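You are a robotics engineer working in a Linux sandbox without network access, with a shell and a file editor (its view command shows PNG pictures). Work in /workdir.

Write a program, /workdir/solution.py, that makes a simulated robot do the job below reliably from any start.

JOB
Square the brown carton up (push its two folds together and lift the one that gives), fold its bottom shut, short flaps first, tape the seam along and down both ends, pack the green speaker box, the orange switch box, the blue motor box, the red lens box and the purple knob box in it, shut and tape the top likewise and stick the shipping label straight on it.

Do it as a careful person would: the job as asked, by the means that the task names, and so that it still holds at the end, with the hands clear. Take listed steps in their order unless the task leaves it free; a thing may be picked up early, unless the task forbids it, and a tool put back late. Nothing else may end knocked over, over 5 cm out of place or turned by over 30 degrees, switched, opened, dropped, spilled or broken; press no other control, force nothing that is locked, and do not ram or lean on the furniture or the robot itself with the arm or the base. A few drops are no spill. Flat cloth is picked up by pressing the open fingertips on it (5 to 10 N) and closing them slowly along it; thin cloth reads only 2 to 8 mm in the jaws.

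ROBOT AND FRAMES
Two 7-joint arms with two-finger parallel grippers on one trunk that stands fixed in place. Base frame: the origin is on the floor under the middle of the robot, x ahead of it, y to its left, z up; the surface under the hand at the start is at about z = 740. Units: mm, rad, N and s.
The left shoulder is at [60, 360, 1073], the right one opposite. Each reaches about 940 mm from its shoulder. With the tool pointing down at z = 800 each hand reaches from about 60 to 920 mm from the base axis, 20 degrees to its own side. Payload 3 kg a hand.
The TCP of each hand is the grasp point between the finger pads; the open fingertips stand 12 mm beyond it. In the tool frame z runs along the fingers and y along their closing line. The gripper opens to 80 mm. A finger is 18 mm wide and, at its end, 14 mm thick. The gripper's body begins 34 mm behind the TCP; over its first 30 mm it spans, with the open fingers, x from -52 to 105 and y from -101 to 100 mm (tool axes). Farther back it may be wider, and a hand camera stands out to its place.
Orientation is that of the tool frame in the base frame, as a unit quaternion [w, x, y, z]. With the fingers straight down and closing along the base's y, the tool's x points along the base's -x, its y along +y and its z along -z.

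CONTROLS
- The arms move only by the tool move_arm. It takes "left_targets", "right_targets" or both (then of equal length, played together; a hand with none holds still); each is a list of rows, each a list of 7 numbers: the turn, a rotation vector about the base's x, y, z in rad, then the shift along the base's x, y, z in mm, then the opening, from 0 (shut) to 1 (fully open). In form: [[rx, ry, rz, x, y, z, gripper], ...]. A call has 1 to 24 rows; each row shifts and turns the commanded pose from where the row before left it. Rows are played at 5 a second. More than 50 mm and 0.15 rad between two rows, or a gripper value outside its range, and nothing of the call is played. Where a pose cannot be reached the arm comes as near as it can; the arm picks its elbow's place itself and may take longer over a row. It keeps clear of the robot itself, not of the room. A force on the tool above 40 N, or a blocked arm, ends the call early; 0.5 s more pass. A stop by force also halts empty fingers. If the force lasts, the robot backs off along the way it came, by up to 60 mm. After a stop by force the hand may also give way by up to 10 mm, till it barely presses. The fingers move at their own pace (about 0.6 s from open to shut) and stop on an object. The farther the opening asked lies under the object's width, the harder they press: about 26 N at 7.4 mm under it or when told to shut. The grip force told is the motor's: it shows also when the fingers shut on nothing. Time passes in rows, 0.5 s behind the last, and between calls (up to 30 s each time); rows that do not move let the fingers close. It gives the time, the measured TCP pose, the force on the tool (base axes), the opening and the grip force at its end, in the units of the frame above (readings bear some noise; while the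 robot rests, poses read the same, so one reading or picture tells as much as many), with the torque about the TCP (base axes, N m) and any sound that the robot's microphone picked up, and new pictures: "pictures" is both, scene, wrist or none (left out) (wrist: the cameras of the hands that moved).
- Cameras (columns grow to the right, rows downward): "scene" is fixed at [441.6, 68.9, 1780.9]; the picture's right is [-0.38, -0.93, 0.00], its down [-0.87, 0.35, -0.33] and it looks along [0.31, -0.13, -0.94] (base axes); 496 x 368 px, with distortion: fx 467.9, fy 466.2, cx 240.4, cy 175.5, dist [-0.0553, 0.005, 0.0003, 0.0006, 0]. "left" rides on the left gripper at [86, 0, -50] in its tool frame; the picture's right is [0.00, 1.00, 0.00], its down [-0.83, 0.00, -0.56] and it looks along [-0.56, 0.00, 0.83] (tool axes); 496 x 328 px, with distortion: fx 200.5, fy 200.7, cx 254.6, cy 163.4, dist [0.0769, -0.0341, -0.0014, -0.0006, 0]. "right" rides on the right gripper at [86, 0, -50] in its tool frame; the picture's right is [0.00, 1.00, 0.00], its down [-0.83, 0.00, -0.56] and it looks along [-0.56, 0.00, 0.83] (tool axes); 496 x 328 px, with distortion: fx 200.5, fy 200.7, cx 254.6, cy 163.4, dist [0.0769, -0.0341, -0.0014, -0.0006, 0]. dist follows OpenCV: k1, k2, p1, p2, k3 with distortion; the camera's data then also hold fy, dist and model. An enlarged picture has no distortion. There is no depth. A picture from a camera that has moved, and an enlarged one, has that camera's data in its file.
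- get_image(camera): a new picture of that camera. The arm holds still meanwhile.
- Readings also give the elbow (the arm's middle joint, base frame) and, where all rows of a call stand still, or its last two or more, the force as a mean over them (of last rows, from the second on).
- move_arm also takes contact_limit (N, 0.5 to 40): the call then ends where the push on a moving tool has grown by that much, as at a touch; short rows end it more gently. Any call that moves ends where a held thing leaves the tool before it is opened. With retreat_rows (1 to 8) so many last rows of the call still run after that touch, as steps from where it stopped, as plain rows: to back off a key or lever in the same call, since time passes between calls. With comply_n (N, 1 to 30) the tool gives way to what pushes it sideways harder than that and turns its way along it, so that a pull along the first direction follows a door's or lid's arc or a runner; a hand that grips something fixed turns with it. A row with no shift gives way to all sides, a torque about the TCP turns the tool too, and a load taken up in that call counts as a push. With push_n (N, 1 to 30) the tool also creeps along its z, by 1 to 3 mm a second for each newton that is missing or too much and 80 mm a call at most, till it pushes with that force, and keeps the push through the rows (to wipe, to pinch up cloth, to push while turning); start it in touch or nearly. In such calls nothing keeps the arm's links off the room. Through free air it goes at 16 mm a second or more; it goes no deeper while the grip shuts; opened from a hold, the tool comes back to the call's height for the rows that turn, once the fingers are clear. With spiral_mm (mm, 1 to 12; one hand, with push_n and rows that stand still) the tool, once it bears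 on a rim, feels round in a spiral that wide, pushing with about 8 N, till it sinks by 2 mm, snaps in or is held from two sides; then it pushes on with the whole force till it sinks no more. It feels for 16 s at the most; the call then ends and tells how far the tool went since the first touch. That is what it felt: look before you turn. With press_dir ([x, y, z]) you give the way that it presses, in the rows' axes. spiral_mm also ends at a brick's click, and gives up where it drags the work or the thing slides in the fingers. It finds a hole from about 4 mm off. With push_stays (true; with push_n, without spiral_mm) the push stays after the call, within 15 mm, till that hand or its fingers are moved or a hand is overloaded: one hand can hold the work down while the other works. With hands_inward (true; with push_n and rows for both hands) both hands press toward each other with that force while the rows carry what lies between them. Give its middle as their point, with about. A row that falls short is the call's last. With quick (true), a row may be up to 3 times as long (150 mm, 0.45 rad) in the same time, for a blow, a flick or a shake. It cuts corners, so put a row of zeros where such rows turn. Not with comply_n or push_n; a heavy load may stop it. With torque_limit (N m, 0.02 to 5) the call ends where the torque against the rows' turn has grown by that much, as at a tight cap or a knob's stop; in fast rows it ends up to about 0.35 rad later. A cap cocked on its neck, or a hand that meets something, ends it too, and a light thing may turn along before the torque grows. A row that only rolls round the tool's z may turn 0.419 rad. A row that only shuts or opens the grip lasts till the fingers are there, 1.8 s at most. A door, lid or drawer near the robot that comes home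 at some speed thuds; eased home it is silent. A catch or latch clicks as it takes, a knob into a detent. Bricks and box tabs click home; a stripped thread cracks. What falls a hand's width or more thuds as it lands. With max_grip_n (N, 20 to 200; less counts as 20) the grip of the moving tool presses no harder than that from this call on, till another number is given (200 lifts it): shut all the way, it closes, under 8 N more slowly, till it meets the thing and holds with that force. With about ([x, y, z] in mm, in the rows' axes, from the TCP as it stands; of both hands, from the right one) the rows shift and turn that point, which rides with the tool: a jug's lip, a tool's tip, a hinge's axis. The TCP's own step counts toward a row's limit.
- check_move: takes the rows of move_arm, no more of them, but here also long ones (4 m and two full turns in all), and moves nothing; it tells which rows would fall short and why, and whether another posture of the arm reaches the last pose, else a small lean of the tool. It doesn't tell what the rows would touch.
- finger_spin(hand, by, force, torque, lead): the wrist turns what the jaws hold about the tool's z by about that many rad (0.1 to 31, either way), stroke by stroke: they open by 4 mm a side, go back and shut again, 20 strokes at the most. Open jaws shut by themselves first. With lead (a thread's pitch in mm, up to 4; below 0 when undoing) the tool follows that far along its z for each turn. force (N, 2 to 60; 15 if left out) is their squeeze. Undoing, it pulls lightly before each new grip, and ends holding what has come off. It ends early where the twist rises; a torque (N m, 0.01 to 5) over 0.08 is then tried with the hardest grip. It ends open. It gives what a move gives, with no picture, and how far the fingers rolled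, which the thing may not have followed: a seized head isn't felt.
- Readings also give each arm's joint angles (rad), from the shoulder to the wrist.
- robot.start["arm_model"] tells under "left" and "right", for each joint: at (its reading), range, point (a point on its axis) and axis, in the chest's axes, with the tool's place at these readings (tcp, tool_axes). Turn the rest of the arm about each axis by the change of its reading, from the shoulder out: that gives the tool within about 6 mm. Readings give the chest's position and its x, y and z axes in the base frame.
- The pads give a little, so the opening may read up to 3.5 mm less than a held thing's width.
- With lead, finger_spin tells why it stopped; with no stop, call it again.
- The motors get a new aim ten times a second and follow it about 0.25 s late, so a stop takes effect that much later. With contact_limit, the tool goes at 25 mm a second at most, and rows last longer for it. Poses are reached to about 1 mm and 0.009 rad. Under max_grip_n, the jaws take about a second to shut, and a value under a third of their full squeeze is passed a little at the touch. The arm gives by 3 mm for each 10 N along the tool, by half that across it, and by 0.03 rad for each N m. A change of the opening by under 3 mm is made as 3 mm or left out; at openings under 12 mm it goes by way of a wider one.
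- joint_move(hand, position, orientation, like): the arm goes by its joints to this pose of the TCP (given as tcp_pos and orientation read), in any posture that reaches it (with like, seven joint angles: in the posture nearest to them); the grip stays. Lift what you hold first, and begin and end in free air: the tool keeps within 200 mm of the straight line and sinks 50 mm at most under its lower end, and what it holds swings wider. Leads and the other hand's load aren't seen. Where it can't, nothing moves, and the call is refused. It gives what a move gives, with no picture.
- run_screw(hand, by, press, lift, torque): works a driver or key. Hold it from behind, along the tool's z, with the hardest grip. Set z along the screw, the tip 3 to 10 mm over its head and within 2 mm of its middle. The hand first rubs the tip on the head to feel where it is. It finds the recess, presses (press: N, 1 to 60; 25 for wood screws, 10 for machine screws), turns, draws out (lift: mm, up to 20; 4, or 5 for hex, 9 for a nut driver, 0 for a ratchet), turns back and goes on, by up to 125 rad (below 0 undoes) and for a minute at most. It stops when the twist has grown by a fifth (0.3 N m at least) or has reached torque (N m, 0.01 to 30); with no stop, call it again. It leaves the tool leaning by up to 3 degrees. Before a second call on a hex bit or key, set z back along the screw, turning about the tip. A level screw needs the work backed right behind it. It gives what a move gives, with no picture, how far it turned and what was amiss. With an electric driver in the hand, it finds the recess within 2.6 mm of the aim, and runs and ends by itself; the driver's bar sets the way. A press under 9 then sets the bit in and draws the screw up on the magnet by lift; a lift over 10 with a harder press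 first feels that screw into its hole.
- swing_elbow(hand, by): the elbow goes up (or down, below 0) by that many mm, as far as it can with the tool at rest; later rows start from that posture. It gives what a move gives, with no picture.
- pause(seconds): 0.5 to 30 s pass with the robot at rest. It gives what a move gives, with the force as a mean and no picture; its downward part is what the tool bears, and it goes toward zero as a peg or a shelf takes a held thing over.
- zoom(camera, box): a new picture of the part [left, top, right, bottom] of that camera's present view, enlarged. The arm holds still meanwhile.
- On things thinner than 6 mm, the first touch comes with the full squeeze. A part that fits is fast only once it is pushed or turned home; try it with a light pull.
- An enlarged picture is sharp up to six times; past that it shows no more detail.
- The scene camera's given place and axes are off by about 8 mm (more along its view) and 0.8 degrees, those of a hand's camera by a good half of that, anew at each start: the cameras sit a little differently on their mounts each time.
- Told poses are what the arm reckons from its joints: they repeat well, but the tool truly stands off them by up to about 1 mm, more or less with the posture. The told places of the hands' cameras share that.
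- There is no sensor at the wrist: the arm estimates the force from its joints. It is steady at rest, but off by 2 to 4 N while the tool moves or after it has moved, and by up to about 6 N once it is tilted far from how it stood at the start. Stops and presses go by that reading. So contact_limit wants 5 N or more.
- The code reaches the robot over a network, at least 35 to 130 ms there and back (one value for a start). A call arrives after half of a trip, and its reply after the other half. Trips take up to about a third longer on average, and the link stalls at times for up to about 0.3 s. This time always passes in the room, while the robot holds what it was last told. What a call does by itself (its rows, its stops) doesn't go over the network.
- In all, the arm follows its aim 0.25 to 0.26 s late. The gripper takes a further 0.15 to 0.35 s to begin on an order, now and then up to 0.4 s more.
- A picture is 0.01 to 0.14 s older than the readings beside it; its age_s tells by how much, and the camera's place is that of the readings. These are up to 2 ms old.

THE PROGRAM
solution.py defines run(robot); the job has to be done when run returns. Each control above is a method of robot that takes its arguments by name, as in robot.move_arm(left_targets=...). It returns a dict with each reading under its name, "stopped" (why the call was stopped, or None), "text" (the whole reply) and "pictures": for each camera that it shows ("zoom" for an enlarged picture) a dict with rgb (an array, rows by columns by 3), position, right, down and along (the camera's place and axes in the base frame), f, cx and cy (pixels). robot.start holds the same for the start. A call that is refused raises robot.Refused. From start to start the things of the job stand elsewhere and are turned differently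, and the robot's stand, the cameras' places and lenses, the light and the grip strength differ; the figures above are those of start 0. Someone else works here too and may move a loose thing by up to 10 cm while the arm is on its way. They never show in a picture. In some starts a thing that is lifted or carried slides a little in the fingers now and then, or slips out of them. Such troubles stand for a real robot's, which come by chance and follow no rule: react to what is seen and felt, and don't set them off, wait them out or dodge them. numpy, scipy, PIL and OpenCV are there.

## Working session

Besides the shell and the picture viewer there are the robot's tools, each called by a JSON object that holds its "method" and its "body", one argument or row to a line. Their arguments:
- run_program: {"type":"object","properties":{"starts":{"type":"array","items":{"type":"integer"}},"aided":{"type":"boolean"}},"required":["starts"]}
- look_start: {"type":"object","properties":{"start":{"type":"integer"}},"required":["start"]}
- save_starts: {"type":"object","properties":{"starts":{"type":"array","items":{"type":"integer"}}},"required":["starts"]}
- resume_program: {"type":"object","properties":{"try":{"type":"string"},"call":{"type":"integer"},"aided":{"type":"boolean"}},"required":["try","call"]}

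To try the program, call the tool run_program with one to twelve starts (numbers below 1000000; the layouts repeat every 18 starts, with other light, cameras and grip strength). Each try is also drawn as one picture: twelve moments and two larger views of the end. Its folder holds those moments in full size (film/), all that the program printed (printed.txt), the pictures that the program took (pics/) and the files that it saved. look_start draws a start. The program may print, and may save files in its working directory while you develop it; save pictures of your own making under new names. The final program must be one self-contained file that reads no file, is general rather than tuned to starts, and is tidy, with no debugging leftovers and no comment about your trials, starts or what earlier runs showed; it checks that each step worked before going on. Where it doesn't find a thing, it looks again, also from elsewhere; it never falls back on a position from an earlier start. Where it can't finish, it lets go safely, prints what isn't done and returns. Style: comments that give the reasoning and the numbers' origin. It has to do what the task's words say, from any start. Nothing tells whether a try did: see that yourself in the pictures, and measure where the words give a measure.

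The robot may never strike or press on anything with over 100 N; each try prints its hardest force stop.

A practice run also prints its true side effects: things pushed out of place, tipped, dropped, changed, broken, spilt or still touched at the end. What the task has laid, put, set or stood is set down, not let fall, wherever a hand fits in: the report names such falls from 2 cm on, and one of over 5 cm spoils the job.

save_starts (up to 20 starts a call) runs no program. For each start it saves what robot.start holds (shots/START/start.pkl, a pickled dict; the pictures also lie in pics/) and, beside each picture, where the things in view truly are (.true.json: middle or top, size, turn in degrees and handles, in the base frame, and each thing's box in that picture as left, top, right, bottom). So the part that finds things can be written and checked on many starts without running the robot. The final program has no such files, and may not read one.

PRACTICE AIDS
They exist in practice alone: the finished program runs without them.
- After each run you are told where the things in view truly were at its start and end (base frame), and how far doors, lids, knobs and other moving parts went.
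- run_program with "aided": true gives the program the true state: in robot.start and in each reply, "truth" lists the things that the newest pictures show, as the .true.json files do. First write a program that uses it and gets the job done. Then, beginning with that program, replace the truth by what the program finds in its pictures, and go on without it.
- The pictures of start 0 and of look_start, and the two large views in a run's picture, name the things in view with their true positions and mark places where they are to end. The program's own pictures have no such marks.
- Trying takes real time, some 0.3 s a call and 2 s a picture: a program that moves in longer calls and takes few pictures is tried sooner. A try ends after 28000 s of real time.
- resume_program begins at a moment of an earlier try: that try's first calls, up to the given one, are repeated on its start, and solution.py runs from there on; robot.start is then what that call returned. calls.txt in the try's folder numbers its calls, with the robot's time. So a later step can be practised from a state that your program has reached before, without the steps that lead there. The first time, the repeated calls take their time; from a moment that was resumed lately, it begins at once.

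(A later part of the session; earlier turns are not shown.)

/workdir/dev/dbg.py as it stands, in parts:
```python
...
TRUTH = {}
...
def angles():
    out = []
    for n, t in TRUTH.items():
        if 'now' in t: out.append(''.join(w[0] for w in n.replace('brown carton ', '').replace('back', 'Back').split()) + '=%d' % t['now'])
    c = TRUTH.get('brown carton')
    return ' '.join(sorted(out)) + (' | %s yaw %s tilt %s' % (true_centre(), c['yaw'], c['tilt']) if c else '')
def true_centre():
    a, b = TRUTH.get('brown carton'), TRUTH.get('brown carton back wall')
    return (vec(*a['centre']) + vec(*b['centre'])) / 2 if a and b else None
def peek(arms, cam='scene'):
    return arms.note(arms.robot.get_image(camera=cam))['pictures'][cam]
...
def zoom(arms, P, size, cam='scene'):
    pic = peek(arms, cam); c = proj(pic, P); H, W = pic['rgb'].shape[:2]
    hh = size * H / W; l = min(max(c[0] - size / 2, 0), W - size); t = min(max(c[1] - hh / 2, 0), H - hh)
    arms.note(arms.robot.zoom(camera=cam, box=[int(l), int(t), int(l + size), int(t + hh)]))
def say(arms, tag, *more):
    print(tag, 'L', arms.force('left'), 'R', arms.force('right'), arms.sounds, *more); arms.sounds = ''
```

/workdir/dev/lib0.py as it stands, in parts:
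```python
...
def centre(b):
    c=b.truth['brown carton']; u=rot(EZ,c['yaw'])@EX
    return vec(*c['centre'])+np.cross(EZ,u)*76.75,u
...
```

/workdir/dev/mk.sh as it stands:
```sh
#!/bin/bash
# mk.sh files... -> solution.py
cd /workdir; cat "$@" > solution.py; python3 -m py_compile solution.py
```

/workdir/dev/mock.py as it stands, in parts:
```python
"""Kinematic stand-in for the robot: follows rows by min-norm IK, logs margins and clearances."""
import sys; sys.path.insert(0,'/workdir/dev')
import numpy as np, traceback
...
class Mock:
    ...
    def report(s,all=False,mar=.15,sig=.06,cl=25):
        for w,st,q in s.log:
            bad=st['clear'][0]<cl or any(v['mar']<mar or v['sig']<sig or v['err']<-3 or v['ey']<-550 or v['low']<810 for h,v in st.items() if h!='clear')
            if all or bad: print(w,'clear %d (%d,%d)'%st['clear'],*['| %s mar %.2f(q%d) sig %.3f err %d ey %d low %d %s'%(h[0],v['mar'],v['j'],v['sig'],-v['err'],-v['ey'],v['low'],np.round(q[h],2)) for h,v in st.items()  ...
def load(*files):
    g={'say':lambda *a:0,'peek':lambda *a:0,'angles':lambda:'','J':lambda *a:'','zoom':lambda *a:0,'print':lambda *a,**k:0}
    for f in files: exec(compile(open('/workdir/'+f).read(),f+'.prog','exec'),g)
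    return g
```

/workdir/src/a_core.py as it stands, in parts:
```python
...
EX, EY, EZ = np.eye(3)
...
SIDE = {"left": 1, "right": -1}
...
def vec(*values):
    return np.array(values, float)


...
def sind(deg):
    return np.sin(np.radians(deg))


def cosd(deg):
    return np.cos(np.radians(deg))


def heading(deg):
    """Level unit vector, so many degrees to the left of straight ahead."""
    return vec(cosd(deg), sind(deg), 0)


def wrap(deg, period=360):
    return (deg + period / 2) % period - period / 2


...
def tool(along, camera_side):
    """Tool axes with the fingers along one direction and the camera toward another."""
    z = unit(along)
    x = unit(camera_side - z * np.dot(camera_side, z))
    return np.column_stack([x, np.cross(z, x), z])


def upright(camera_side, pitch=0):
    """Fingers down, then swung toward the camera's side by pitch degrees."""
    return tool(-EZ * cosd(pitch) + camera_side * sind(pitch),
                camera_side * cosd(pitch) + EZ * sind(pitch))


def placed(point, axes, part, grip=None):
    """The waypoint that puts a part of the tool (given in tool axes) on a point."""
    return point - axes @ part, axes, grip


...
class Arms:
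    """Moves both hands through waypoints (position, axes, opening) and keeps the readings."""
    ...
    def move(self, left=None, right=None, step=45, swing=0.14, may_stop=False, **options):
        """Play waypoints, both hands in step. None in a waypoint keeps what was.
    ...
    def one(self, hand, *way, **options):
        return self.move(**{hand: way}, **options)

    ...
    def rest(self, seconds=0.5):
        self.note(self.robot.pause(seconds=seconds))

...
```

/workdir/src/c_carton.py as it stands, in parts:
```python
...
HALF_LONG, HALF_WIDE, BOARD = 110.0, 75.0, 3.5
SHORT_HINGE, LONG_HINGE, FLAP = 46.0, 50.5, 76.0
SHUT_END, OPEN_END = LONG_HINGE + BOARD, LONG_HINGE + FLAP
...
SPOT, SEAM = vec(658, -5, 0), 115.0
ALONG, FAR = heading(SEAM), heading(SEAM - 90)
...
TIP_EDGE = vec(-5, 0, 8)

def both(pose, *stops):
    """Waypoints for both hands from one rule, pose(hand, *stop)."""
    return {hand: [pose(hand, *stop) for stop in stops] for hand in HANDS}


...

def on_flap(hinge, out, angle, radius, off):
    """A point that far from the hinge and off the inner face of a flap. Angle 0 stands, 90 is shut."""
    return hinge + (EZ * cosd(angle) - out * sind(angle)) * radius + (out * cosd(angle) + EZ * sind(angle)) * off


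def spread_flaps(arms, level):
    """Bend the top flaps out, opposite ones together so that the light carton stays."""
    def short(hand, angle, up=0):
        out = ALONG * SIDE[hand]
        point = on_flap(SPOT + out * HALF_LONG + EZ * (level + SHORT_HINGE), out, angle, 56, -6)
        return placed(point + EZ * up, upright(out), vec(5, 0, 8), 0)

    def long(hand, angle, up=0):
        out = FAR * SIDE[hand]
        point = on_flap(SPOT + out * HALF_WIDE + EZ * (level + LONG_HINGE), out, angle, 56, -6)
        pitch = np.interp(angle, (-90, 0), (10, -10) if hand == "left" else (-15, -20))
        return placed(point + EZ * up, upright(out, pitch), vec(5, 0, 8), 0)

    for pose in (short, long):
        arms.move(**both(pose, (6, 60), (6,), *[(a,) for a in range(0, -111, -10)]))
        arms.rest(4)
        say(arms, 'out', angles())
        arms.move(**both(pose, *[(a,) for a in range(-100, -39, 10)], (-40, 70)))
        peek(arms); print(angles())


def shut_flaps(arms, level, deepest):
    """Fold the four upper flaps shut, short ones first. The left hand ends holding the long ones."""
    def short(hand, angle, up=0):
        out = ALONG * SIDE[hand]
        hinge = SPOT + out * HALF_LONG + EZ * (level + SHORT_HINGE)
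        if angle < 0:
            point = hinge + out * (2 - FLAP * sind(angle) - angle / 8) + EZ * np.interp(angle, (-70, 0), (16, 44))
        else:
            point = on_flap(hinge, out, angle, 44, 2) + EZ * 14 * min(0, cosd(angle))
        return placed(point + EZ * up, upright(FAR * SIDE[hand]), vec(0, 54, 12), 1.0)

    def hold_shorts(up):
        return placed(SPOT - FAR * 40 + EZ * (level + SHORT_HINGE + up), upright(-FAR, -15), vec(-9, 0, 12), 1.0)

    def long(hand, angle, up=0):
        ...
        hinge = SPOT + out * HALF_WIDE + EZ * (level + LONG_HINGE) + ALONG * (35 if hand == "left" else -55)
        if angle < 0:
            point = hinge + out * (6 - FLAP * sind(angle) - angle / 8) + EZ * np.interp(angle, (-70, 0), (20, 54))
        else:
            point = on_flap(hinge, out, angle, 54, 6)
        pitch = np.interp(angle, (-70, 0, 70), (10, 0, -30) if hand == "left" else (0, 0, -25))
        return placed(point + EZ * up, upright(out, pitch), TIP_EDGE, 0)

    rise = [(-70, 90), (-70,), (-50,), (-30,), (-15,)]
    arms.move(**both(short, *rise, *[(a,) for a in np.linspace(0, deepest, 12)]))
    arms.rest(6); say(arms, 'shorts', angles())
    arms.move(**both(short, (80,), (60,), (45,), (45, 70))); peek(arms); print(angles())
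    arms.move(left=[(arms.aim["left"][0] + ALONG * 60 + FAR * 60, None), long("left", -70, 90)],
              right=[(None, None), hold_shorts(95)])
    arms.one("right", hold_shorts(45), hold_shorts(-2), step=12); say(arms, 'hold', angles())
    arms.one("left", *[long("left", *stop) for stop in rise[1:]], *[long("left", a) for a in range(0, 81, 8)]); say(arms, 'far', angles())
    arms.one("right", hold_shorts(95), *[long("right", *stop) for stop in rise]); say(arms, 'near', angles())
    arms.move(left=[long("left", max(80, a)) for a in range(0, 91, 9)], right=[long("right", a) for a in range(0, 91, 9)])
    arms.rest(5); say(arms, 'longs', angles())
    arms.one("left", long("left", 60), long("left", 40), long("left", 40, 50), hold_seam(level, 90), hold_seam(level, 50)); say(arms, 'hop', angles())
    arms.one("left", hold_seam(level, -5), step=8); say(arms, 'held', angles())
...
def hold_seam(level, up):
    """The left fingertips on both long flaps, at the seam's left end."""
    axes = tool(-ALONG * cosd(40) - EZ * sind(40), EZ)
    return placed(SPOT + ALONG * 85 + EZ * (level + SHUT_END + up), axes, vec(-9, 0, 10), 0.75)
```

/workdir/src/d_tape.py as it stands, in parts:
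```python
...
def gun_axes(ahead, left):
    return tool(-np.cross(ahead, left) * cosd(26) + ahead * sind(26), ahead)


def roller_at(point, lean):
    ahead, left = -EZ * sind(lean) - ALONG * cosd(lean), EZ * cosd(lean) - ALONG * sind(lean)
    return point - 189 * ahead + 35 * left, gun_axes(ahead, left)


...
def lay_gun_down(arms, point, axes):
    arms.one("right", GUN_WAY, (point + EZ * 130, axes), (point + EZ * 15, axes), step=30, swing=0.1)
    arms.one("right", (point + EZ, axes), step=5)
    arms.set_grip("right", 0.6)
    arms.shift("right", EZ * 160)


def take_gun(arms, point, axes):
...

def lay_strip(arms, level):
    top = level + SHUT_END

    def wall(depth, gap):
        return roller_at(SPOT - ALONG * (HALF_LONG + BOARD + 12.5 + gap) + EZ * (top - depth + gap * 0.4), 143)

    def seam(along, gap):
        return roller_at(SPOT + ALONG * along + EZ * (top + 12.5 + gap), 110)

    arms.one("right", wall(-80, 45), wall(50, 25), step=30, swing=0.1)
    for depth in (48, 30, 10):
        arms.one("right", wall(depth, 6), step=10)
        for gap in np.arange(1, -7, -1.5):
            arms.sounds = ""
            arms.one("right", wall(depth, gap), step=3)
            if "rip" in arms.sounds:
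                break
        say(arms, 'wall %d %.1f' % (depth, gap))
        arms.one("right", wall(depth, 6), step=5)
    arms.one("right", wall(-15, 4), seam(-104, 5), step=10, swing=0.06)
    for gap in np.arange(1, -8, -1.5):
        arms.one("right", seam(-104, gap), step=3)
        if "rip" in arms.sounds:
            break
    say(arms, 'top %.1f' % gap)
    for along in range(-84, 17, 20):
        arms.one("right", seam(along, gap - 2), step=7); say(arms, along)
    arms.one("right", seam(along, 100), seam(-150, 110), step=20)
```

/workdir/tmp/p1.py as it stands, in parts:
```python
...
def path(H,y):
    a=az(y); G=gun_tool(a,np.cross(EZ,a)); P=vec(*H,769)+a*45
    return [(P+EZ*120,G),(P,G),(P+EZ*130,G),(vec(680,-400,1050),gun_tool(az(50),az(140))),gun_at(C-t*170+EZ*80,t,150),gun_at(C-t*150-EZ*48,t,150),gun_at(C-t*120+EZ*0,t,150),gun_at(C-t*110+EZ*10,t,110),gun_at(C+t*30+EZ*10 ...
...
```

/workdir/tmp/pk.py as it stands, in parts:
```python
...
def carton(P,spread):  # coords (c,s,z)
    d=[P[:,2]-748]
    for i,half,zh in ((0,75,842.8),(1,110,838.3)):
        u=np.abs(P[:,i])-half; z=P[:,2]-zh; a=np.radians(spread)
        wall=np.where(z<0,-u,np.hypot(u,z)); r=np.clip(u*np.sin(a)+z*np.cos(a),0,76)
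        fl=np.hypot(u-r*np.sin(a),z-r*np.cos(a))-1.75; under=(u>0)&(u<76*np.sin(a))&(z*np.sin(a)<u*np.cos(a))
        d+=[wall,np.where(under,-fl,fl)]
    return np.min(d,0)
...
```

{"method": "resume_program", "body": {
  "try": "046_start12",
  "call": 265,
  "aided": true
}}

```text
start 12: the program ran to its end; ended at 644 s after 59 calls; force stops 0; side effects: none; picture: runs/049_start12/film.png
truly, at the start (base frame, mm): brown carton middle [700.0, 65.0, 742.0], turned -90.0 degrees; green speaker box middle [649.0, 310.0, 757.0], turned -117.0 degrees; brown carton inside top [655.0, 65.0, 818.0], turned -90.0 degrees; orange switch box middle [640.0, 418.0, 757.0], turned 77.0 degrees; blue motor box middle [837.0, 366.0, 757.0], turned 125.0 degrees; red lens box middle [758.0, 228.0, 757.0], turned -175.0 degrees; purple knob box middle [539.0, 319.0, 757.0], turned 87.0 degrees; shipping label middle [870.0, -245.0, 815.0], turned -90.0 degrees; brown carton back bottom flap middle [611.0, -85.0, 751.0], turned to 0.0 degrees (shut 90.0, open 0.0); brown carton back wall middle [700.0, -85.0, 751.0], turned to 178.0 degrees (shut 90.0, open 0.0); brown carton back top flap middle [789.0, -85.0, 751.0], turned to 0.0 degrees (shut 90.0, open 0.0); brown carton front bottom flap middle [611.0, 65.0, 742.0], turned to 0.0 degrees (shut 90.0, open 0.0); brown carton left bottom flap middle [615.0, 100.0, 748.0], turned to 0.0 degrees (shut 90.0, open 0.0); brown carton left wall middle [700.0, 100.0, 748.0], turned to 2.0 degrees (shut 90.0, open 0.0); brown carton front top flap middle [789.0, 65.0, 742.0], turned to 0.0 degrees (shut 90.0, open 0.0); brown carton left top flap middle [785.0, 100.0, 748.0], turned to 0.0 degrees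 (shut 90.0, open 0.0)
truly, at the end (base frame, mm): brown carton middle [586.0, -49.0, 792.0], turned 118.0 degrees; green speaker box middle [701.0, -68.0, 764.0], turned -155.0 degrees; brown carton inside top [654.0, -13.0, 748.0], turned 118.0 degrees; orange switch box middle [645.0, 54.0, 798.0], turned 26.0 degrees; blue motor box middle [699.0, -53.0, 798.0], turned 25.0 degrees; red lens box middle [636.0, 68.0, 764.0], turned -155.0 degrees; purple knob box middle [673.0, 2.0, 760.0], turned 25.0 degrees; shipping label middle [870.0, -245.0, 815.0], turned -90.0 degrees; brown carton left top flap middle [723.0, -141.0, 855.0], turned to -66.0 degrees (shut 90.0, open 0.0); brown carton back top flap middle [751.0, 42.0, 858.0], turned to -67.4 degrees (shut 90.0, open 0.0); brown carton front top flap middle [556.0, -65.0, 861.0], turned to -61.6 degrees (shut 90.0, open 0.0); brown carton left wall middle [706.0, -111.0, 792.0], turned to 88.9 degrees (shut 90.0, open 0.0); brown carton back wall middle [720.0, 25.0, 792.0], turned to 91.1 degrees (shut 90.0, open 0.0); brown carton left bottom flap middle [687.0, -77.0, 745.0], turned to 89.7 degrees (shut 90.0, open 0.0); brown carton back bottom flap middle [687.0, 7.0, 742.0], turned to 90.0 degrees (shut 90.0, open 0.0); brown carton right top flap middle [583.0, 117.0, 854.0], turned to -67.2 degrees (shut 90.0, open 0.0)
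truly, parts that move: brown carton back bottom flap turns from 90 (shut) to 0 (open) degrees: 0 at the start, 0 to 90.2 on the way, 90 at the end; brown carton back wall turns from 90 (shut) to 0 (open) degrees: 178 at the start, 91.1 to 178 on the way, 91.1 at the end; brown carton back top flap turns from 90 (shut) to 0 (open) degrees: 0 at the start, -117.1 to 0 on the way, -67.4 at the end; brown carton front bottom flap turns from 90 (shut) to 0 (open) degrees: 0 at the start, 0 to 90 on the way, 90 at the end; brown carton left bottom flap turns from 90 (shut) to 0 (open) degrees: 0 at the start, 0 to 89.8 on the way, 89.7 at the end; brown carton left wall turns from 90 (shut) to 0 (open) degrees: 2 at the start, 2 to 88.9 on the way, 88.9 at the end; brown carton front top flap turns from 90 (shut) to 0 (open) degrees: 0 at the start, -107.2 to 0.7 on the way, -61.6 at the end; brown carton left top flap turns from 90 (shut) to 0 (open) degrees: 0 at the start, -115.3 to 0 on the way, -66 at the end
out L [0.7 0.1 7. ] R [1.1 1.1 5.6]  Bbf=90 Btf=0 Bw=91 ftf=0 lbf=89 ltf=-115 lw=88 rbf=89 rtf=-116 rw=88 | [662.   -1.5 792. ] yaw 115.0 tilt 90
Bbf=90 Btf=0 Bw=91 ftf=0 lbf=89 ltf=-66 lw=88 rbf=89 rtf=-67 rw=88 | [662.   -1.5 792. ] yaw 115.0 tilt 90
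out L [-0.9 -0.8  9.2] R [3.  1.1 5.1]  Bbf=90 Btf=-117 Bw=91 fbf=90 ftf=-107 lbf=89 ltf=-66 lw=88 rbf=89 rtf=-67 rw=88 | [663.5  -2.  792. ] yaw 115.0 tilt 90
Bbf=90 Btf=-67 Bw=91 fbf=90 ftf=-61 lbf=89 ltf=-66 lw=88 rbf=89 rtf=-67 rw=88 | [663.   -1.5 792. ] yaw 115.0 tilt 90
gripped L [0.6 2.2 3.4] R [-0.2  0.8 -1.6]  49.1
down L [0.4 1.1 1.7] R [-0.1  0.7 -2.1]  [ 0.47  0.89  0.2   1.49 -0.83  1.14 -1.69]
[('red', array([ 63.,  13., 764.]), 0)] [ -4.5  -7.  792. ]
gripped L [0.7 0.6 2.1] R [ 0.2  1.6 -2. ]  49.9
down L [ 1.3 -0.5 11.6] R [ 0.4  2.3 -1.4]  [ 0.52  0.9  -0.02  1.61 -0.93  0.07 -1.2 ]
[('gre', array([-65.,  12., 764.]), 0), ('red', array([ 63.,  12., 764.]), 0)] [ -5.  -7. 792.]
widened L [0.1 0.8 3. ] R [ 1.2  3.1 -1.7]  72.2
gripped L [0.4 1.2 2.5] R [ 0.   2.3 -1.2]  49.1
down L [0.4 0.3 2.2] R [ 1.5  2.4 -2.3]  [ 0.42  0.86  0.16  1.62 -0.85  0.6  -1.49]
[('gre', array([-75.,  12., 764.]), 0), ('red', array([ 75.,  11., 764.]), 0), ('pur', array([  0.,  17., 760.]), 0)] [ -5.  -7. 792.]
gripped L [ 1.2 -0.2  0.8] R [ 1.9  1.7 -2. ]  49.9
down L [0.2 0.9 1.8] R [-1.4  1.9  0.4]  [ 0.39  0.75  0.23  1.66 -0.83  0.97 -1.64]
[('gre', array([-75.,  12., 764.]), 0), ('ora', array([ 59.,  13., 798.]), 0), ('red', array([ 75.,  11., 764.]), 0), ('pur', array([  0.,  17., 760.]), 0)] [ -5.  -7. 792.]
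pressed L [-2.5  0.9  7.9] R [-1.1  2.6 -2.5] 
drawn L [4.3 0.2 6.7] R [-1.4  2.7 -2.3] 
{'name': 'blue motor box', 'centre': [744.0, 367.0, 757.0], 'size': [75.0, 50.0, 34.0], 'yaw': 136.0, 'tilt': 0, 'foot_top_z': [740.0, 774.0]}
gripped L [-0.3 -0.3  2.6] R [ 0.5  0.6 -2.8]  49.9
down L [0.6 0.6 0.9] R [ 0.4  1.6 -1.8]  [ 0.46  0.84  0.1   1.62 -0.83  0.29 -1.38]
[('gre', array([-75.,  12., 764.]), 0), ('ora', array([ 59.,  13., 798.]), 0), ('blu', array([-61.,  17., 798.]), 0), ('red', array([ 75.,  11., 764.]), 0), ('pur', array([  0.,  17., 760.]), 0)] [ -5.  -7. 792.]
```

```bash
cd /workdir
cat > dev/e31.py <<'EOF'
def run(robot):
    arms = Arms(robot); peek(arms)
    shut_flaps(arms, 792.3, 104)
    a = heading(10); P = vec(585, -438, 769) + a * 45; G = gun_axes(a, np.cross(EZ, a))
    take_gun(arms, P, G); lay_strip(arms, 792.3); lay_gun_down(arms, P, G)
    arms.one('left', hold_seam(792.3, 20), step=6); arms.one('left', hold_seam(792.3, 150), (vec(600, 250, 1050), None))
    zoom(arms, SPOT + EZ * 850, 200); print(angles())
EOF
dev/mk.sh src/a_core.py dev/dbg.py src/c_carton.py src/d_tape.py src/e_boxes.py dev/e31.py; tail -1 runs/049_start12/calls.txt
```

```text
324 644.0 s get_image
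```

{"method": "resume_program", "body": {
  "try": "049_start12",
  "call": 324,
  "aided": true
}}

```text
start 12: the program crashed; ended at 647 s after 2 calls; force stops 1, the hardest at 46 N; side effects: wj carton left top is still touched; wj carton right top is still touched; picture: runs/050_start12/film.png
truly, at the start (base frame, mm): brown carton middle [700.0, 65.0, 742.0], turned -90.0 degrees; green speaker box middle [649.0, 310.0, 757.0], turned -117.0 degrees; brown carton inside top [655.0, 65.0, 818.0], turned -90.0 degrees; orange switch box middle [640.0, 418.0, 757.0], turned 77.0 degrees; blue motor box middle [837.0, 366.0, 757.0], turned 125.0 degrees; red lens box middle [758.0, 228.0, 757.0], turned -175.0 degrees; purple knob box middle [539.0, 319.0, 757.0], turned 87.0 degrees; shipping label middle [870.0, -245.0, 815.0], turned -90.0 degrees; brown carton back bottom flap middle [611.0, -85.0, 751.0], turned to 0.0 degrees (shut 90.0, open 0.0); brown carton back wall middle [700.0, -85.0, 751.0], turned to 178.0 degrees (shut 90.0, open 0.0); brown carton back top flap middle [789.0, -85.0, 751.0], turned to 0.0 degrees (shut 90.0, open 0.0); brown carton front bottom flap middle [611.0, 65.0, 742.0], turned to 0.0 degrees (shut 90.0, open 0.0); brown carton left bottom flap middle [615.0, 100.0, 748.0], turned to 0.0 degrees (shut 90.0, open 0.0); brown carton left wall middle [700.0, 100.0, 748.0], turned to 2.0 degrees (shut 90.0, open 0.0); brown carton front top flap middle [789.0, 65.0, 742.0], turned to 0.0 degrees (shut 90.0, open 0.0); brown carton left top flap middle [785.0, 100.0, 748.0], turned to 0.0 degrees (shut 90.0, open 0.0)
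truly, at the end (base frame, mm): brown carton middle [585.0, -48.0, 792.0], turned 118.0 degrees; green speaker box middle [701.0, -67.0, 764.0], turned -155.0 degrees; brown carton inside top [653.0, -11.0, 748.0], turned 118.0 degrees; orange switch box middle [644.0, 56.0, 798.0], turned 26.0 degrees; blue motor box middle [699.0, -51.0, 798.0], turned 25.0 degrees; red lens box middle [636.0, 70.0, 764.0], turned -155.0 degrees; purple knob box middle [672.0, 4.0, 760.0], turned 25.0 degrees; shipping label middle [870.0, -245.0, 815.0], turned -90.0 degrees; brown carton right top flap middle [588.0, 109.0, 869.0], turned to -38.8 degrees (shut 90.0, open 0.0); brown carton left top flap middle [717.0, -130.0, 869.0], turned to -39.8 degrees (shut 90.0, open 0.0); brown carton left wall middle [705.0, -109.0, 792.0], turned to 88.9 degrees (shut 90.0, open 0.0); brown carton right wall middle [600.0, 88.0, 792.0], turned to 88.9 degrees (shut 90.0, open 0.0); label feeder middle [896.0, -245.0, 777.0], turned -90.0 degrees; brown carton right bottom flap middle [618.0, 55.0, 745.0], turned to 89.7 degrees (shut 90.0, open 0.0); brown carton left bottom flap middle [687.0, -76.0, 745.0], turned to 89.7 degrees (shut 90.0, open 0.0); brown carton back top flap middle [751.0, 44.0, 858.0], turned to -67.4 degrees (shut 90.0, open 0.0)
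truly, parts that move: brown carton back bottom flap turns from 90 (shut) to 0 (open) degrees: 0 at the start, 0 to 90.2 on the way, 90 at the end; brown carton back wall turns from 90 (shut) to 0 (open) degrees: 178 at the start, 91.1 to 178 on the way, 91.1 at the end; brown carton back top flap turns from 90 (shut) to 0 (open) degrees: 0 at the start, -117.1 to 0 on the way, -67.4 at the end; brown carton front bottom flap turns from 90 (shut) to 0 (open) degrees: 0 at the start, 0 to 90 on the way, 90 at the end; brown carton left bottom flap turns from 90 (shut) to 0 (open) degrees: 0 at the start, 0 to 89.8 on the way, 89.7 at the end; brown carton left wall turns from 90 (shut) to 0 (open) degrees: 2 at the start, 2 to 88.9 on the way, 88.9 at the end; brown carton front top flap turns from 90 (shut) to 0 (open) degrees: 0 at the start, -107.2 to 0.7 on the way, -61.6 at the end; brown carton left top flap turns from 90 (shut) to 0 (open) degrees: 0 at the start, -115.3 to 0 on the way, -39.8 at the end
   ! stopped in row 13 (left hand): the force on the tool passed its limit at 46 N (the readings are from after the stop); the commanded pose is now the measured one []
Traceback (most recent call last):
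  File "solution.py", line 449, in run
    shut_flaps(arms, 792.3, 104)
    ~~~~~~~~~~^^^^^^^^^^^^^^^^^^
  File "solution.py", line 320, in shut_flaps
    arms.move(**both(short, *rise, *[(a,) for a in np.linspace(0, deepest, 12)]))
    ~~~~~~~~~^^^^^^^^^^^^^^^^^^^^^^^^^^^^^^^^^^^^^^^^^^^^^^^^^^^^^^^^^^^^^^^^^^^^
  File "solution.py", line 126, in move
    raise Trouble("a move was cut short (%s)" % (reply["stopped"] or "out of reach"))
<run_path>.Trouble: a move was cut short (stopped in row 13 (left hand): the force on the tool passed its limit at 46 N (the readings are from after the stop); the commanded pose is now the measured one)
```

```bash
cd /workdir; python3 - <<'EOF'
s=open('src/c_carton.py').read()
s=s.replace("""    def short(hand, angle, up=0):
        out = ALONG * SIDE[hand]
        hinge = SPOT + out * HALF_LONG + EZ * (level + SHORT_HINGE)
        if angle < 0:
            point = hinge + out * (2 - FLAP * sind(angle) - angle / 8) + EZ * np.interp(angle, (-70, 0), (16, 44))
        else:
            point = on_flap(hinge, out, angle, 44, 2) + EZ * 14 * min(0, cosd(angle))
        return placed(point + EZ * up, upright(FAR * SIDE[hand]), vec(0, 54, 12), 1.0)
""","""    def short(hand, angle, up=0, away=0):
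        out = ALONG * SIDE[hand]
        hinge = SPOT + out * HALF_LONG + EZ * (level + SHORT_HINGE)
        if angle < 0:
            point = on_flap(hinge, out, angle, FLAP, 0) + out * 2 - EZ * 13
        else:
            point = on_flap(hinge, out, angle, max(44, 60 - angle / 2), 2) - EZ * 14 * min(0, cosd(angle))
        return placed(point + EZ * up + out * away, upright(FAR * SIDE[hand]), vec(0, 54, 12), 1.0)
""")
s=s.replace("""    def long(hand, angle, up=0):
        out = FAR * SIDE[hand]
        hinge = SPOT + out * HALF_WIDE + EZ * (level + LONG_HINGE) + ALONG * (35 if hand == "left" else -55)
        if angle < 0:
            point = hinge + out * (6 - FLAP * sind(angle) - angle / 8) + EZ * np.interp(angle, (-70, 0), (20, 54))
        else:
            point = on_flap(hinge, out, angle, 54, 6)
""","""    def long(hand, angle, up=0, away=0):
        out = FAR * SIDE[hand]
        hinge = SPOT + out * HALF_WIDE + EZ * (level + LONG_HINGE) + ALONG * (35 if hand == "left" else -55)
        if angle < 0:
            point = on_flap(hinge, out, angle, FLAP, 0) + out * 6 - EZ * 11
        else:
            point = on_flap(hinge, out, angle, max(54, 63 - angle / 3), 6)
        point = point + out * away
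""")
s=s.replace("rise = [(-70, 90), (-70,), (-50,), (-30,), (-15,)]","rise = [(-70, 90, 16), (-70, 0, 16), *[(a,) for a in range(-70, 0, 10)]]")
s=s.replace("""long("left", -70, 90)]""","""long("left", *rise[0])]""")
open('src/c_carton.py','w').write(s)
EOF
dev/mk.sh src/a_core.py dev/dbg.py src/c_carton.py src/d_tape.py src/e_boxes.py dev/e31.py
```

```text
(no output)
```

{"method": "resume_program", "body": {
  "try": "049_start12",
  "call": 324,
  "aided": true
}}

```text
start 12: the program crashed; ended at 673 s after 11 calls; force stops 1, the hardest at 48 N; side effects: wj carton back top is still touched; wj carton right top is still touched; wj carton front top is still touched; picture: runs/051_start12/film.png
truly, at the start (base frame, mm): brown carton middle [700.0, 65.0, 742.0], turned -90.0 degrees; green speaker box middle [649.0, 310.0, 757.0], turned -117.0 degrees; brown carton inside top [655.0, 65.0, 818.0], turned -90.0 degrees; orange switch box middle [640.0, 418.0, 757.0], turned 77.0 degrees; blue motor box middle [837.0, 366.0, 757.0], turned 125.0 degrees; red lens box middle [758.0, 228.0, 757.0], turned -175.0 degrees; purple knob box middle [539.0, 319.0, 757.0], turned 87.0 degrees; shipping label middle [870.0, -245.0, 815.0], turned -90.0 degrees; brown carton back bottom flap middle [611.0, -85.0, 751.0], turned to 0.0 degrees (shut 90.0, open 0.0); brown carton back wall middle [700.0, -85.0, 751.0], turned to 178.0 degrees (shut 90.0, open 0.0); brown carton back top flap middle [789.0, -85.0, 751.0], turned to 0.0 degrees (shut 90.0, open 0.0); brown carton front bottom flap middle [611.0, 65.0, 742.0], turned to 0.0 degrees (shut 90.0, open 0.0); brown carton left bottom flap middle [615.0, 100.0, 748.0], turned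 to 0.0 degrees (shut 90.0, open 0.0); brown carton left wall middle [700.0, 100.0, 748.0], turned to 2.0 degrees (shut 90.0, open 0.0); brown carton front top flap middle [789.0, 65.0, 742.0], turned to 0.0 degrees (shut 90.0, open 0.0); brown carton left top flap middle [785.0, 100.0, 748.0], turned to 0.0 degrees (shut 90.0, open 0.0)
truly, at the end (base frame, mm): brown carton middle [599.0, -52.0, 807.0], turned 123.0 degrees; green speaker box middle [714.0, -64.0, 770.0], turned -151.0 degrees; brown carton inside top [659.0, -13.0, 755.0], turned 123.0 degrees; orange switch box middle [649.0, 55.0, 803.0], turned 30.0 degrees; blue motor box middle [714.0, -47.0, 803.0], turned 29.0 degrees; red lens box middle [637.0, 67.0, 769.0], turned -151.0 degrees; purple knob box middle [679.0, 3.0, 765.0], turned 29.0 degrees; shipping label middle [870.0, -245.0, 815.0], turned -90.0 degrees; brown carton front top flap middle [608.0, -46.0, 895.0], turned to 3.9 degrees (shut 90.0, open 0.0); brown carton right top flap middle [627.0, 55.0, 852.0], turned to 81.0 degrees (shut 90.0, open 0.0); brown carton back top flap middle [760.0, 52.0, 861.0], turned to -55.9 degrees (shut 90.0, open 0.0); brown carton back wall middle [727.0, 31.0, 792.0], turned to 90.3 degrees (shut 90.0, open 0.0); brown carton left top flap middle [713.0, -75.0, 869.0], turned to 51.9 degrees (shut 90.0, open 0.0); brown carton right wall middle [603.0, 84.0, 799.0], turned to 89.7 degrees (shut 90.0, open 0.0); brown carton back bottom flap middle [691.0, 8.0, 745.0], turned to 90.0 degrees (shut 90.0, open 0.0); brown carton right bottom flap middle [619.0, 49.0, 753.0], turned to 89.7 degrees (shut 90.0, open 0.0)
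truly, parts that move: brown carton back bottom flap turns from 90 (shut) to 0 (open) degrees: 0 at the start, 0 to 90 on the way, 90 at the end; brown carton back wall turns from 90 (shut) to 0 (open) degrees: 178 at the start, 90.3 to 178 on the way, 90.3 at the end; brown carton back top flap turns from 90 (shut) to 0 (open) degrees: 0 at the start, -69.1 to 0 on the way, -55.9 at the end; brown carton front bottom flap turns from 90 (shut) to 0 (open) degrees: 0 at the start, 0 to 90 on the way, 90 at the end; brown carton left bottom flap turns from 90 (shut) to 0 (open) degrees: 0 at the start, 0 to 89.7 on the way, 89.7 at the end; brown carton left wall turns from 90 (shut) to 0 (open) degrees: 2 at the start, 2 to 88.9 on the way, 88.9 at the end; brown carton front top flap turns from 90 (shut) to 0 (open) degrees: 0 at the start, -64.7 to 3.9 on the way, 3.9 at the end; brown carton left top flap turns from 90 (shut) to 0 (open) degrees: 0 at the start, -66 to 99.8 on the way, 51.9 at the end
shorts L [ 2.5 -1.4  6.4] R [-0.6 -2.5  3.4]  Bbf=90 Btf=-67 Bw=91 ftf=-61 lbf=89 ltf=99 lw=88 rbf=89 rtf=98 rw=88 | [652.   -9.5 792. ] yaw 118.0 tilt 90
Bbf=90 Btf=-67 Bw=91 ftf=-61 lbf=89 ltf=51 lw=88 rbf=89 rtf=50 rw=88 | [652.   -9.5 792. ] yaw 118.0 tilt 90
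hold L [ 0.5 -1.2  2.6] R [-7.4  3.6 11.5]  Bbf=90 Btf=-67 Bw=91 fbf=90 ftf=-64 lbf=89 ltf=73 lw=88 rbf=89 rtf=95 rw=88 | [653.5 -15.5 792. ] yaw 120.0 tilt 90
far L [ 5.1 -0.1  3.3] R [-8.4  3.6 11.9]  Bbf=90 Btf=-68 Bw=91 fbf=90 ftf=-64 lbf=89 ltf=74 lw=88 rbf=89 rtf=96 rw=88 | [654.  -15.5 792. ] yaw 120.0 tilt 90
near L [0.6 1.6 4.3] R [-1.1 -1.  -2. ]  Bbf=90 Btf=-69 Bw=91 fbf=90 ftf=-4 lbf=89 ltf=51 lw=88 rbf=89 rtf=83 rw=88 | [653.5 -16.5 792. ] yaw 121.0 tilt 90
   ! stopped in row 5 (right hand): the force on the tool passed its limit at 48 N (the readings are from after the stop); the commanded pose is now the measured one []
Traceback (most recent call last):
  File "solution.py", line 450, in run
    shut_flaps(arms, 792.3, 104)
    ~~~~~~~~~~^^^^^^^^^^^^^^^^^^
  File "solution.py", line 329, in shut_flaps
    arms.move(left=[long("left", max(80, a)) for a in range(0, 91, 9)], right=[long("right", a) for a in range(0, 91, 9)])
    ~~~~~~~~~^^^^^^^^^^^^^^^^^^^^^^^^^^^^^^^^^^^^^^^^^^^^^^^^^^^^^^^^^^^^^^^^^^^^^^^^^^^^^^^^^^^^^^^^^^^^^^^^^^^^^^^^^^^^^
  File "solution.py", line 126, in move
    raise Trouble("a move was cut short (%s)" % (reply["stopped"] or "out of reach"))
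<run_path>.Trouble: a move was cut short (stopped in row 5 (right hand): the force on the tool passed its limit at 48 N (the readings are from after the stop); the commanded pose is now the measured one)
```

```bash
cd /workdir; python3 - <<'EOF'
s=open('src/c_carton.py').read()
head=s[:s.index('def on_flap')]
head=head.replace('''def both(pose''','''class Carton:
    """The standing carton's own frame: along the seam to the left, across it to the far side, and up."""

    def __init__(self, centre, seam, level):
        self.centre, self.seam, self.level = vec(*centre[:2], 0), seam, level
        self.along, self.far = heading(seam), heading(seam - 90)

    def at(self, along, far, up):
        return self.centre + self.along * along + self.far * far + EZ * (self.level + up)

    def short_flap(self, hand):
        """Hinge and outward direction of the upper short flap on that hand's side."""
        return self.at(HALF_LONG * SIDE[hand], 0, SHORT_HINGE), self.along * SIDE[hand]

    def long_flap(self, hand):
        """The same for the long flap that the hand works: the far one is the left hand's."""
        return self.at(0, HALF_WIDE * SIDE[hand], LONG_HINGE), self.far * SIDE[hand]


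def both(pose''')
head+='''def on_flap(hinge, out, angle, radius, off):
    """A point that far from the hinge and off the middle of a flap. Angle 0 stands, 90 is shut."""
    return hinge + (EZ * cosd(angle) - out * sind(angle)) * radius + (out * cosd(angle) + EZ * sind(angle)) * off


def spread_flaps(arms, carton):
    """Bend the top flaps out, opposite ones together so that the light carton stays."""
    def short(hand, angle, up=0):
        hinge, out = carton.short_flap(hand)
        return placed(on_flap(hinge, out, angle, 56, -6) + EZ * up, upright(out), vec(5, 0, 8), 0)

    def long(hand, angle, up=0):
        hinge, out = carton.long_flap(hand)
        pitch = np.interp(angle, (-90, 0), (10, -10) if hand == "left" else (-15, -20))
        return placed(on_flap(hinge, out, angle, 56, -6) + EZ * up, upright(out, pitch), vec(5, 0, 8), 0)

    for pose, most in ((short, -108), (long, -95)):
        arms.move(**both(pose, (6, 60), (6,), *[(a,) for a in np.linspace(0, most, 12)]))
        arms.rest(4)
        arms.move(**both(pose, *[(a,) for a in np.linspace(most, -35, 8)], (-35, 70)))
        peek(arms); print(angles())


def shut_flaps(arms, carton, deepest):
    """Fold the four upper flaps shut, short ones first. The left hand ends holding the long ones."""
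    def short(hand, angle, up=0, away=0):
        hinge, out = carton.short_flap(hand)
        if angle < 0:
            point = on_flap(hinge, out, angle, FLAP, 0) + out * 2 - EZ * 17
        else:
            point = on_flap(hinge, out, angle, max(44, 58 - angle / 2), 2) - EZ * 14 * min(0, cosd(angle))
        return placed(point + EZ * up + out * away, upright(carton.far * SIDE[hand]), vec(0, 54, 12), 1.0)

    def hold_shorts(up):
        return placed(carton.at(0, -42, SHORT_HINGE + up), upright(-carton.far, -4), vec(0, 0, 12), 1.0)

    def long(hand, angle, up=0, away=0):
        hinge, out = carton.long_flap(hand)
        if angle < 0:
            point = on_flap(hinge, out, angle, FLAP, 0) + out * 6 - EZ * 15
        else:
            point = on_flap(hinge, out, angle, max(54, 60 - angle / 3), 6)
        point = point + EZ * up + out * away + carton.along * (35 if hand == "left" else -55)
        pitch = np.interp(angle, (-70, 0, 64), (8, -5, -35) if hand == "left" else (0, 0, -22))
        return placed(point, upright(out, pitch), TIP_EDGE, 0)

    rise = [(-70, 90, 16), (-70, 0, 16), *[(a,) for a in range(-70, 0, 10)]]
    arms.move(**both(short, *rise, *[(a,) for a in np.linspace(0, deepest, 12)]))
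    arms.rest(20); say(arms, 'shorts', angles())
    arms.move(**both(short, (90,), (70,), (50,), (50, 70))); peek(arms); print(angles())
    arms.move(left=[(arms.aim["left"][0] + (carton.along + carton.far) * 60, None), long("left", *rise[0])],
              right=[(None, None), hold_shorts(95)])
    arms.one("right", hold_shorts(45), hold_shorts(-2), step=12); say(arms, 'hold', angles())
    arms.one("left", *[long("left", *stop) for stop in rise[1:]], *[long("left", a) for a in range(0, 65, 8)]); say(arms, 'far', angles())
    arms.one("right", hold_shorts(95), *[long("right", *stop) for stop in rise]); say(arms, 'near', angles())
    arms.move(left=[long("left", max(64, a)) for a in range(0, 91, 9)], right=[long("right", a) for a in range(0, 91, 9)])
    arms.rest(15); say(arms, 'longs', angles())
    arms.one("left", long("left", 60), long("left", 40), long("left", 40, 50), hold_seam(carton, 90), hold_seam(carton, 50)); say(arms, 'hop', angles())
    arms.one("left", hold_seam(carton, -5), step=8); say(arms, 'held', angles())
    arms.one("right", long("right", 90, 100))


def hold_seam(carton, up):
    """The left fingertips on both long flaps, at the seam's left end."""
    axes = tool(-carton.along * cosd(40) - EZ * sind(40), EZ)
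    return placed(carton.at(85, 0, SHUT_END + up), axes, vec(-9, 0, 10), 0.75)
'''
open('src/c_carton.py','w').write(head)
s=open('src/d_tape.py').read()
s=s.replace('''def roller_at(point, lean):
    ahead, left = -EZ * sind(lean) - ALONG * cosd(lean), EZ * cosd(lean) - ALONG * sind(lean)''','''def roller_at(point, along, lean):
    ahead, left = -EZ * sind(lean) - along * cosd(lean), EZ * cosd(lean) - along * sind(lean)''')
s=s.replace('''def lay_strip(arms, level):
    top = level + SHUT_END

''','''def lay_strip(arms, carton):
''').replace("roller_at(SPOT - ALONG * (HALF_LONG + BOARD + 12.5 + gap) + EZ * (top - depth + gap * 0.4), 143)","roller_at(carton.at(-(HALF_LONG + BOARD + 12.5 + gap), 0, SHUT_END - depth + gap * 0.4), carton.along, 143)").replace("roller_at(SPOT + ALONG * along + EZ * (top + 12.5 + gap), 110)","roller_at(carton.at(along, 0, SHUT_END + 12.5 + gap), carton.along, 110)")
open('src/d_tape.py','w').write(s)
EOF
cat >> dev/dbg.py <<'EOF'
def true_carton(arms):
    if not TRUTH: return Carton(SPOT, SEAM, 792.3)
    peek(arms); c = true_centre()
    return Carton(c, SEAM + wrap(TRUTH['brown carton']['yaw'] - SEAM, 180), 792.3 if c[2] < 830 else 866.5)
EOF
cat > dev/e31.py <<'EOF'
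def run(robot):
    arms = Arms(robot); c = true_carton(arms)
    shut_flaps(arms, c, 112)
    a = heading(10); P = vec(585, -438, 769) + a * 45; G = gun_axes(a, np.cross(EZ, a))
    c = true_carton(arms)
    take_gun(arms, P, G); lay_strip(arms, c); lay_gun_down(arms, P, G)
    arms.one('left', hold_seam(c, 20), step=6); arms.one('left', hold_seam(c, 150), (vec(600, 250, 1050), None))
    zoom(arms, SPOT + EZ * 850, 200); print(angles())
EOF
cat > tmp/p3.py <<'EOF'
import sys; sys.path.insert(0,'/workdir/dev')
from mock import *
g=load('src/a_core.py','src/c_carton.py','src/d_tape.py','src/e_boxes.py','dev/e31.py'); globals().update({k:v for k,v in g.items() if k not in ('print',)})
g['true_carton']=lambda a:Carton(SPOT,SEAM,792.3)
m=Mock([0.46,0.4,0.1,1.62,-0.83,0.29,-1.38],[ 0.3,0.1,0.1,2.2,-0.16,0.78,0.3])
run(m)
m.report(cl=45)
EOF
python3 tmp/p3.py | cut -c1-150
dev/mk.sh src/a_core.py dev/dbg.py src/c_carton.py src/d_tape.py src/e_boxes.py dev/e31.py
```

```text
shut_flaps:149 clear 37 (36,36) | l mar 1.00(q4) sig 0.190 err 0 ey 307 low 935 [ 0.16  0.52  0.28  2.02 -0.23  0.64 -2.12] | r mar 1.00(q2) sig 0.151
shut_flaps:151 clear 38 (35,35) | l mar 0.99(q4) sig 0.186 err 0 ey 315 low 947 [ 0.1   0.3   0.34  2.02 -0.13  0.84 -2.19] | r mar 1.02(q2) sig 0.147
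shut_flaps:155 clear 38 (37,37) | l mar 0.68(q2) sig 0.077 err 0 ey 291 low 945 [ 0.11  1.05  0.44  1.02  0.07  1.54 -2.3 ]
shut_flaps:156 clear 31 (37,37) | r mar 0.70(q4) sig 0.177 err 0 ey 315 low 956 [ 0.33  0.34  0.14  2.05 -0.07  0.75  0.07]
shut_flaps:159 clear 36 (35,22) | l mar 0.00(q7) sig 0.081 err 0 ey 496 low 931 [-0.72  0.91  1.03  2.24 -0.7  -0.09 -3.65]
shut_flaps:160 clear 48 (38,36) | l mar 0.00(q7) sig 0.145 err 0 ey 486 low 876 [-0.61  0.99  0.89  2.19 -0.75 -0.17 -3.65]
shut_flaps:161 clear 33 (38,35) | r mar 0.80(q6) sig 0.197 err 0 ey 289 low 972 [ 0.34  0.35  0.11  2.06 -0.12  0.36  0.11]
 clear 375 (38,12) | l mar 0.00(q7) sig 0.145 err 0 ey 481 low 881 [-0.66  0.95  0.95  2.21 -0.75 -0.13 -3.63]
 clear 323 (35,10) | l mar 0.00(q7) sig 0.153 err 0 ey 655 low 943 [-1.51  1.28  1.63  2.37 -0.94  0.59 -3.65]
```

{"method": "resume_program", "body": {
  "try": "049_start12",
  "call": 324,
  "aided": true
}}

```text
start 12: the program crashed; ended at 688 s after 11 calls; force stops 1, the hardest at 40 N; side effects: wj carton back top is still touched; wj carton front top is still touched; picture: runs/052_start12/film.png
truly, at the start (base frame, mm): brown carton middle [700.0, 65.0, 742.0], turned -90.0 degrees; green speaker box middle [649.0, 310.0, 757.0], turned -117.0 degrees; brown carton inside top [655.0, 65.0, 818.0], turned -90.0 degrees; orange switch box middle [640.0, 418.0, 757.0], turned 77.0 degrees; blue motor box middle [837.0, 366.0, 757.0], turned 125.0 degrees; red lens box middle [758.0, 228.0, 757.0], turned -175.0 degrees; purple knob box middle [539.0, 319.0, 757.0], turned 87.0 degrees; shipping label middle [870.0, -245.0, 815.0], turned -90.0 degrees; brown carton back bottom flap middle [611.0, -85.0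, 751.0], turned to 0.0 degrees (shut 90.0, open 0.0); brown carton back wall middle [700.0, -85.0, 751.0], turned to 178.0 degrees (shut 90.0, open 0.0); brown carton back top flap middle [789.0, -85.0, 751.0], turned to 0.0 degrees (shut 90.0, open 0.0); brown carton front bottom flap middle [611.0, 65.0, 742.0], turned to 0.0 degrees (shut 90.0, open 0.0); brown carton left bottom flap middle [615.0, 100.0, 748.0], turned to 0.0 degrees (shut 90.0, open 0.0); brown carton left wall middle [700.0, 100.0, 748.0], turned to 2.0 degrees (shut 90.0, open 0.0); brown carton front top flap middle [789.0, 65.0, 742.0], turned to 0.0 degrees (shut 90.0, open 0.0); brown carton left top flap middle [785.0, 100.0, 748.0], turned to 0.0 degrees (shut 90.0, open 0.0)
truly, at the end (base frame, mm): brown carton middle [585.0, -51.0, 792.0], turned 119.0 degrees; green speaker box middle [701.0, -69.0, 764.0], turned -155.0 degrees; brown carton inside top [652.0, -14.0, 748.0], turned 119.0 degrees; orange switch box middle [643.0, 53.0, 798.0], turned 26.0 degrees; blue motor box middle [699.0, -53.0, 798.0], turned 26.0 degrees; red lens box middle [635.0, 67.0, 764.0], turned -155.0 degrees; purple knob box middle [672.0, 1.0, 760.0], turned 25.0 degrees; shipping label middle [870.0, -245.0, 815.0], turned -90.0 degrees; brown carton back top flap middle [685.0, 7.0, 845.0], turned to 86.9 degrees (shut 90.0, open 0.0); brown carton left top flap middle [687.0, -78.0, 839.0], turned to 89.6 degrees (shut 90.0, open 0.0); brown carton right top flap middle [617.0, 52.0, 839.0], turned to 89.5 degrees (shut 90.0, open 0.0); brown carton front top flap middle [619.0, -33.0, 845.0], turned to 87.2 degrees (shut 90.0, open 0.0); brown carton back wall middle [719.0, 25.0, 792.0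], turned to 91.1 degrees (shut 90.0, open 0.0); brown carton left wall middle [706.0, -111.0, 792.0], turned to 88.9 degrees (shut 90.0, open 0.0); brown carton right wall middle [598.0, 85.0, 792.0], turned to 88.9 degrees (shut 90.0, open 0.0); brown carton left bottom flap middle [687.0, -78.0, 745.0], turned to 89.7 degrees (shut 90.0, open 0.0)
truly, parts that move: brown carton back bottom flap turns from 90 (shut) to 0 (open) degrees: 0 at the start, 0 to 90 on the way, 90 at the end; brown carton back wall turns from 90 (shut) to 0 (open) degrees: 178 at the start, 91.1 to 178 on the way, 91.1 at the end; brown carton back top flap turns from 90 (shut) to 0 (open) degrees: 0 at the start, -67.4 to 86.9 on the way, 86.9 at the end; brown carton front bottom flap turns from 90 (shut) to 0 (open) degrees: 0 at the start, 0 to 90 on the way, 90 at the end; brown carton left bottom flap turns from 90 (shut) to 0 (open) degrees: 0 at the start, 0 to 89.7 on the way, 89.7 at the end; brown carton left wall turns from 90 (shut) to 0 (open) degrees: 2 at the start, 2 to 88.9 on the way, 88.9 at the end; brown carton front top flap turns from 90 (shut) to 0 (open) degrees: 0 at the start, -61.6 to 87.2 on the way, 87.2 at the end; brown carton left top flap turns from 90 (shut) to 0 (open) degrees: 0 at the start, -66 to 107.3 on the way, 89.6 at the end
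shorts L [-1.   0.4  6.3] R [-0.8 -1.   3.8]  Bbf=90 Btf=-67 Bw=91 fbf=90 ftf=-61 lbf=89 ltf=107 lw=88 rbf=89 rtf=106 rw=88 | [653.5 -12.5 792. ] yaw 118.0 tilt 90
Bbf=90 Btf=-67 Bw=91 fbf=90 ftf=-61 lbf=89 ltf=60 lw=88 rbf=89 rtf=59 rw=88 | [653.5 -12.5 792. ] yaw 118.0 tilt 90
hold L [1.  2.  1.9] R [ 1.5 -1.3  2.9]  Bbf=90 Btf=-67 Bw=91 fbf=90 ftf=-61 lbf=89 ltf=94 lw=88 rbf=89 rtf=94 rw=88 | [653.5 -12.5 792. ] yaw 118.0 tilt 90
far L [4.2 1.4 3.7] R [ 2.1 -1.9  2.5]  Bbf=90 Btf=63 Bw=91 fbf=90 ftf=-61 lbf=89 ltf=94 lw=88 rbf=89 rtf=95 rw=88 | [653.  -12.5 792. ] yaw 118.0 tilt 90
near L [-0.8  1.5  6.6] R [-0.1  0.9 -1.6]  Bbf=90 Btf=62 Bw=91 fbf=90 ftf=-7 lbf=89 ltf=87 lw=88 rbf=89 rtf=88 rw=88 | [652. -13. 792.] yaw 119.0 tilt 90
   ! stopped in row 11 (right hand): the force on the tool passed its limit at 40 N (the readings are from after the stop); the commanded pose is now the measured one []
Traceback (most recent call last):
  File "solution.py", line 466, in run
    shut_flaps(arms, c, 112)
    ~~~~~~~~~~^^^^^^^^^^^^^^
  File "solution.py", line 347, in shut_flaps
    arms.move(left=[long("left", max(64, a)) for a in range(0, 91, 9)], right=[long("right", a) for a in range(0, 91, 9)])
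    ~~~~~~~~~^^^^^^^^^^^^^^^^^^^^^^^^^^^^^^^^^^^^^^^^^^^^^^^^^^^^^^^^^^^^^^^^^^^^^^^^^^^^^^^^^^^^^^^^^^^^^^^^^^^^^^^^^^^^^
  File "solution.py", line 126, in move
    raise Trouble("a move was cut short (%s)" % (reply["stopped"] or "out of reach"))
<run_path>.Trouble: a move was cut short (stopped in row 11 (right hand): the force on the tool passed its limit at 40 N (the readings are from after the stop); the commanded pose is now the measured one)
```

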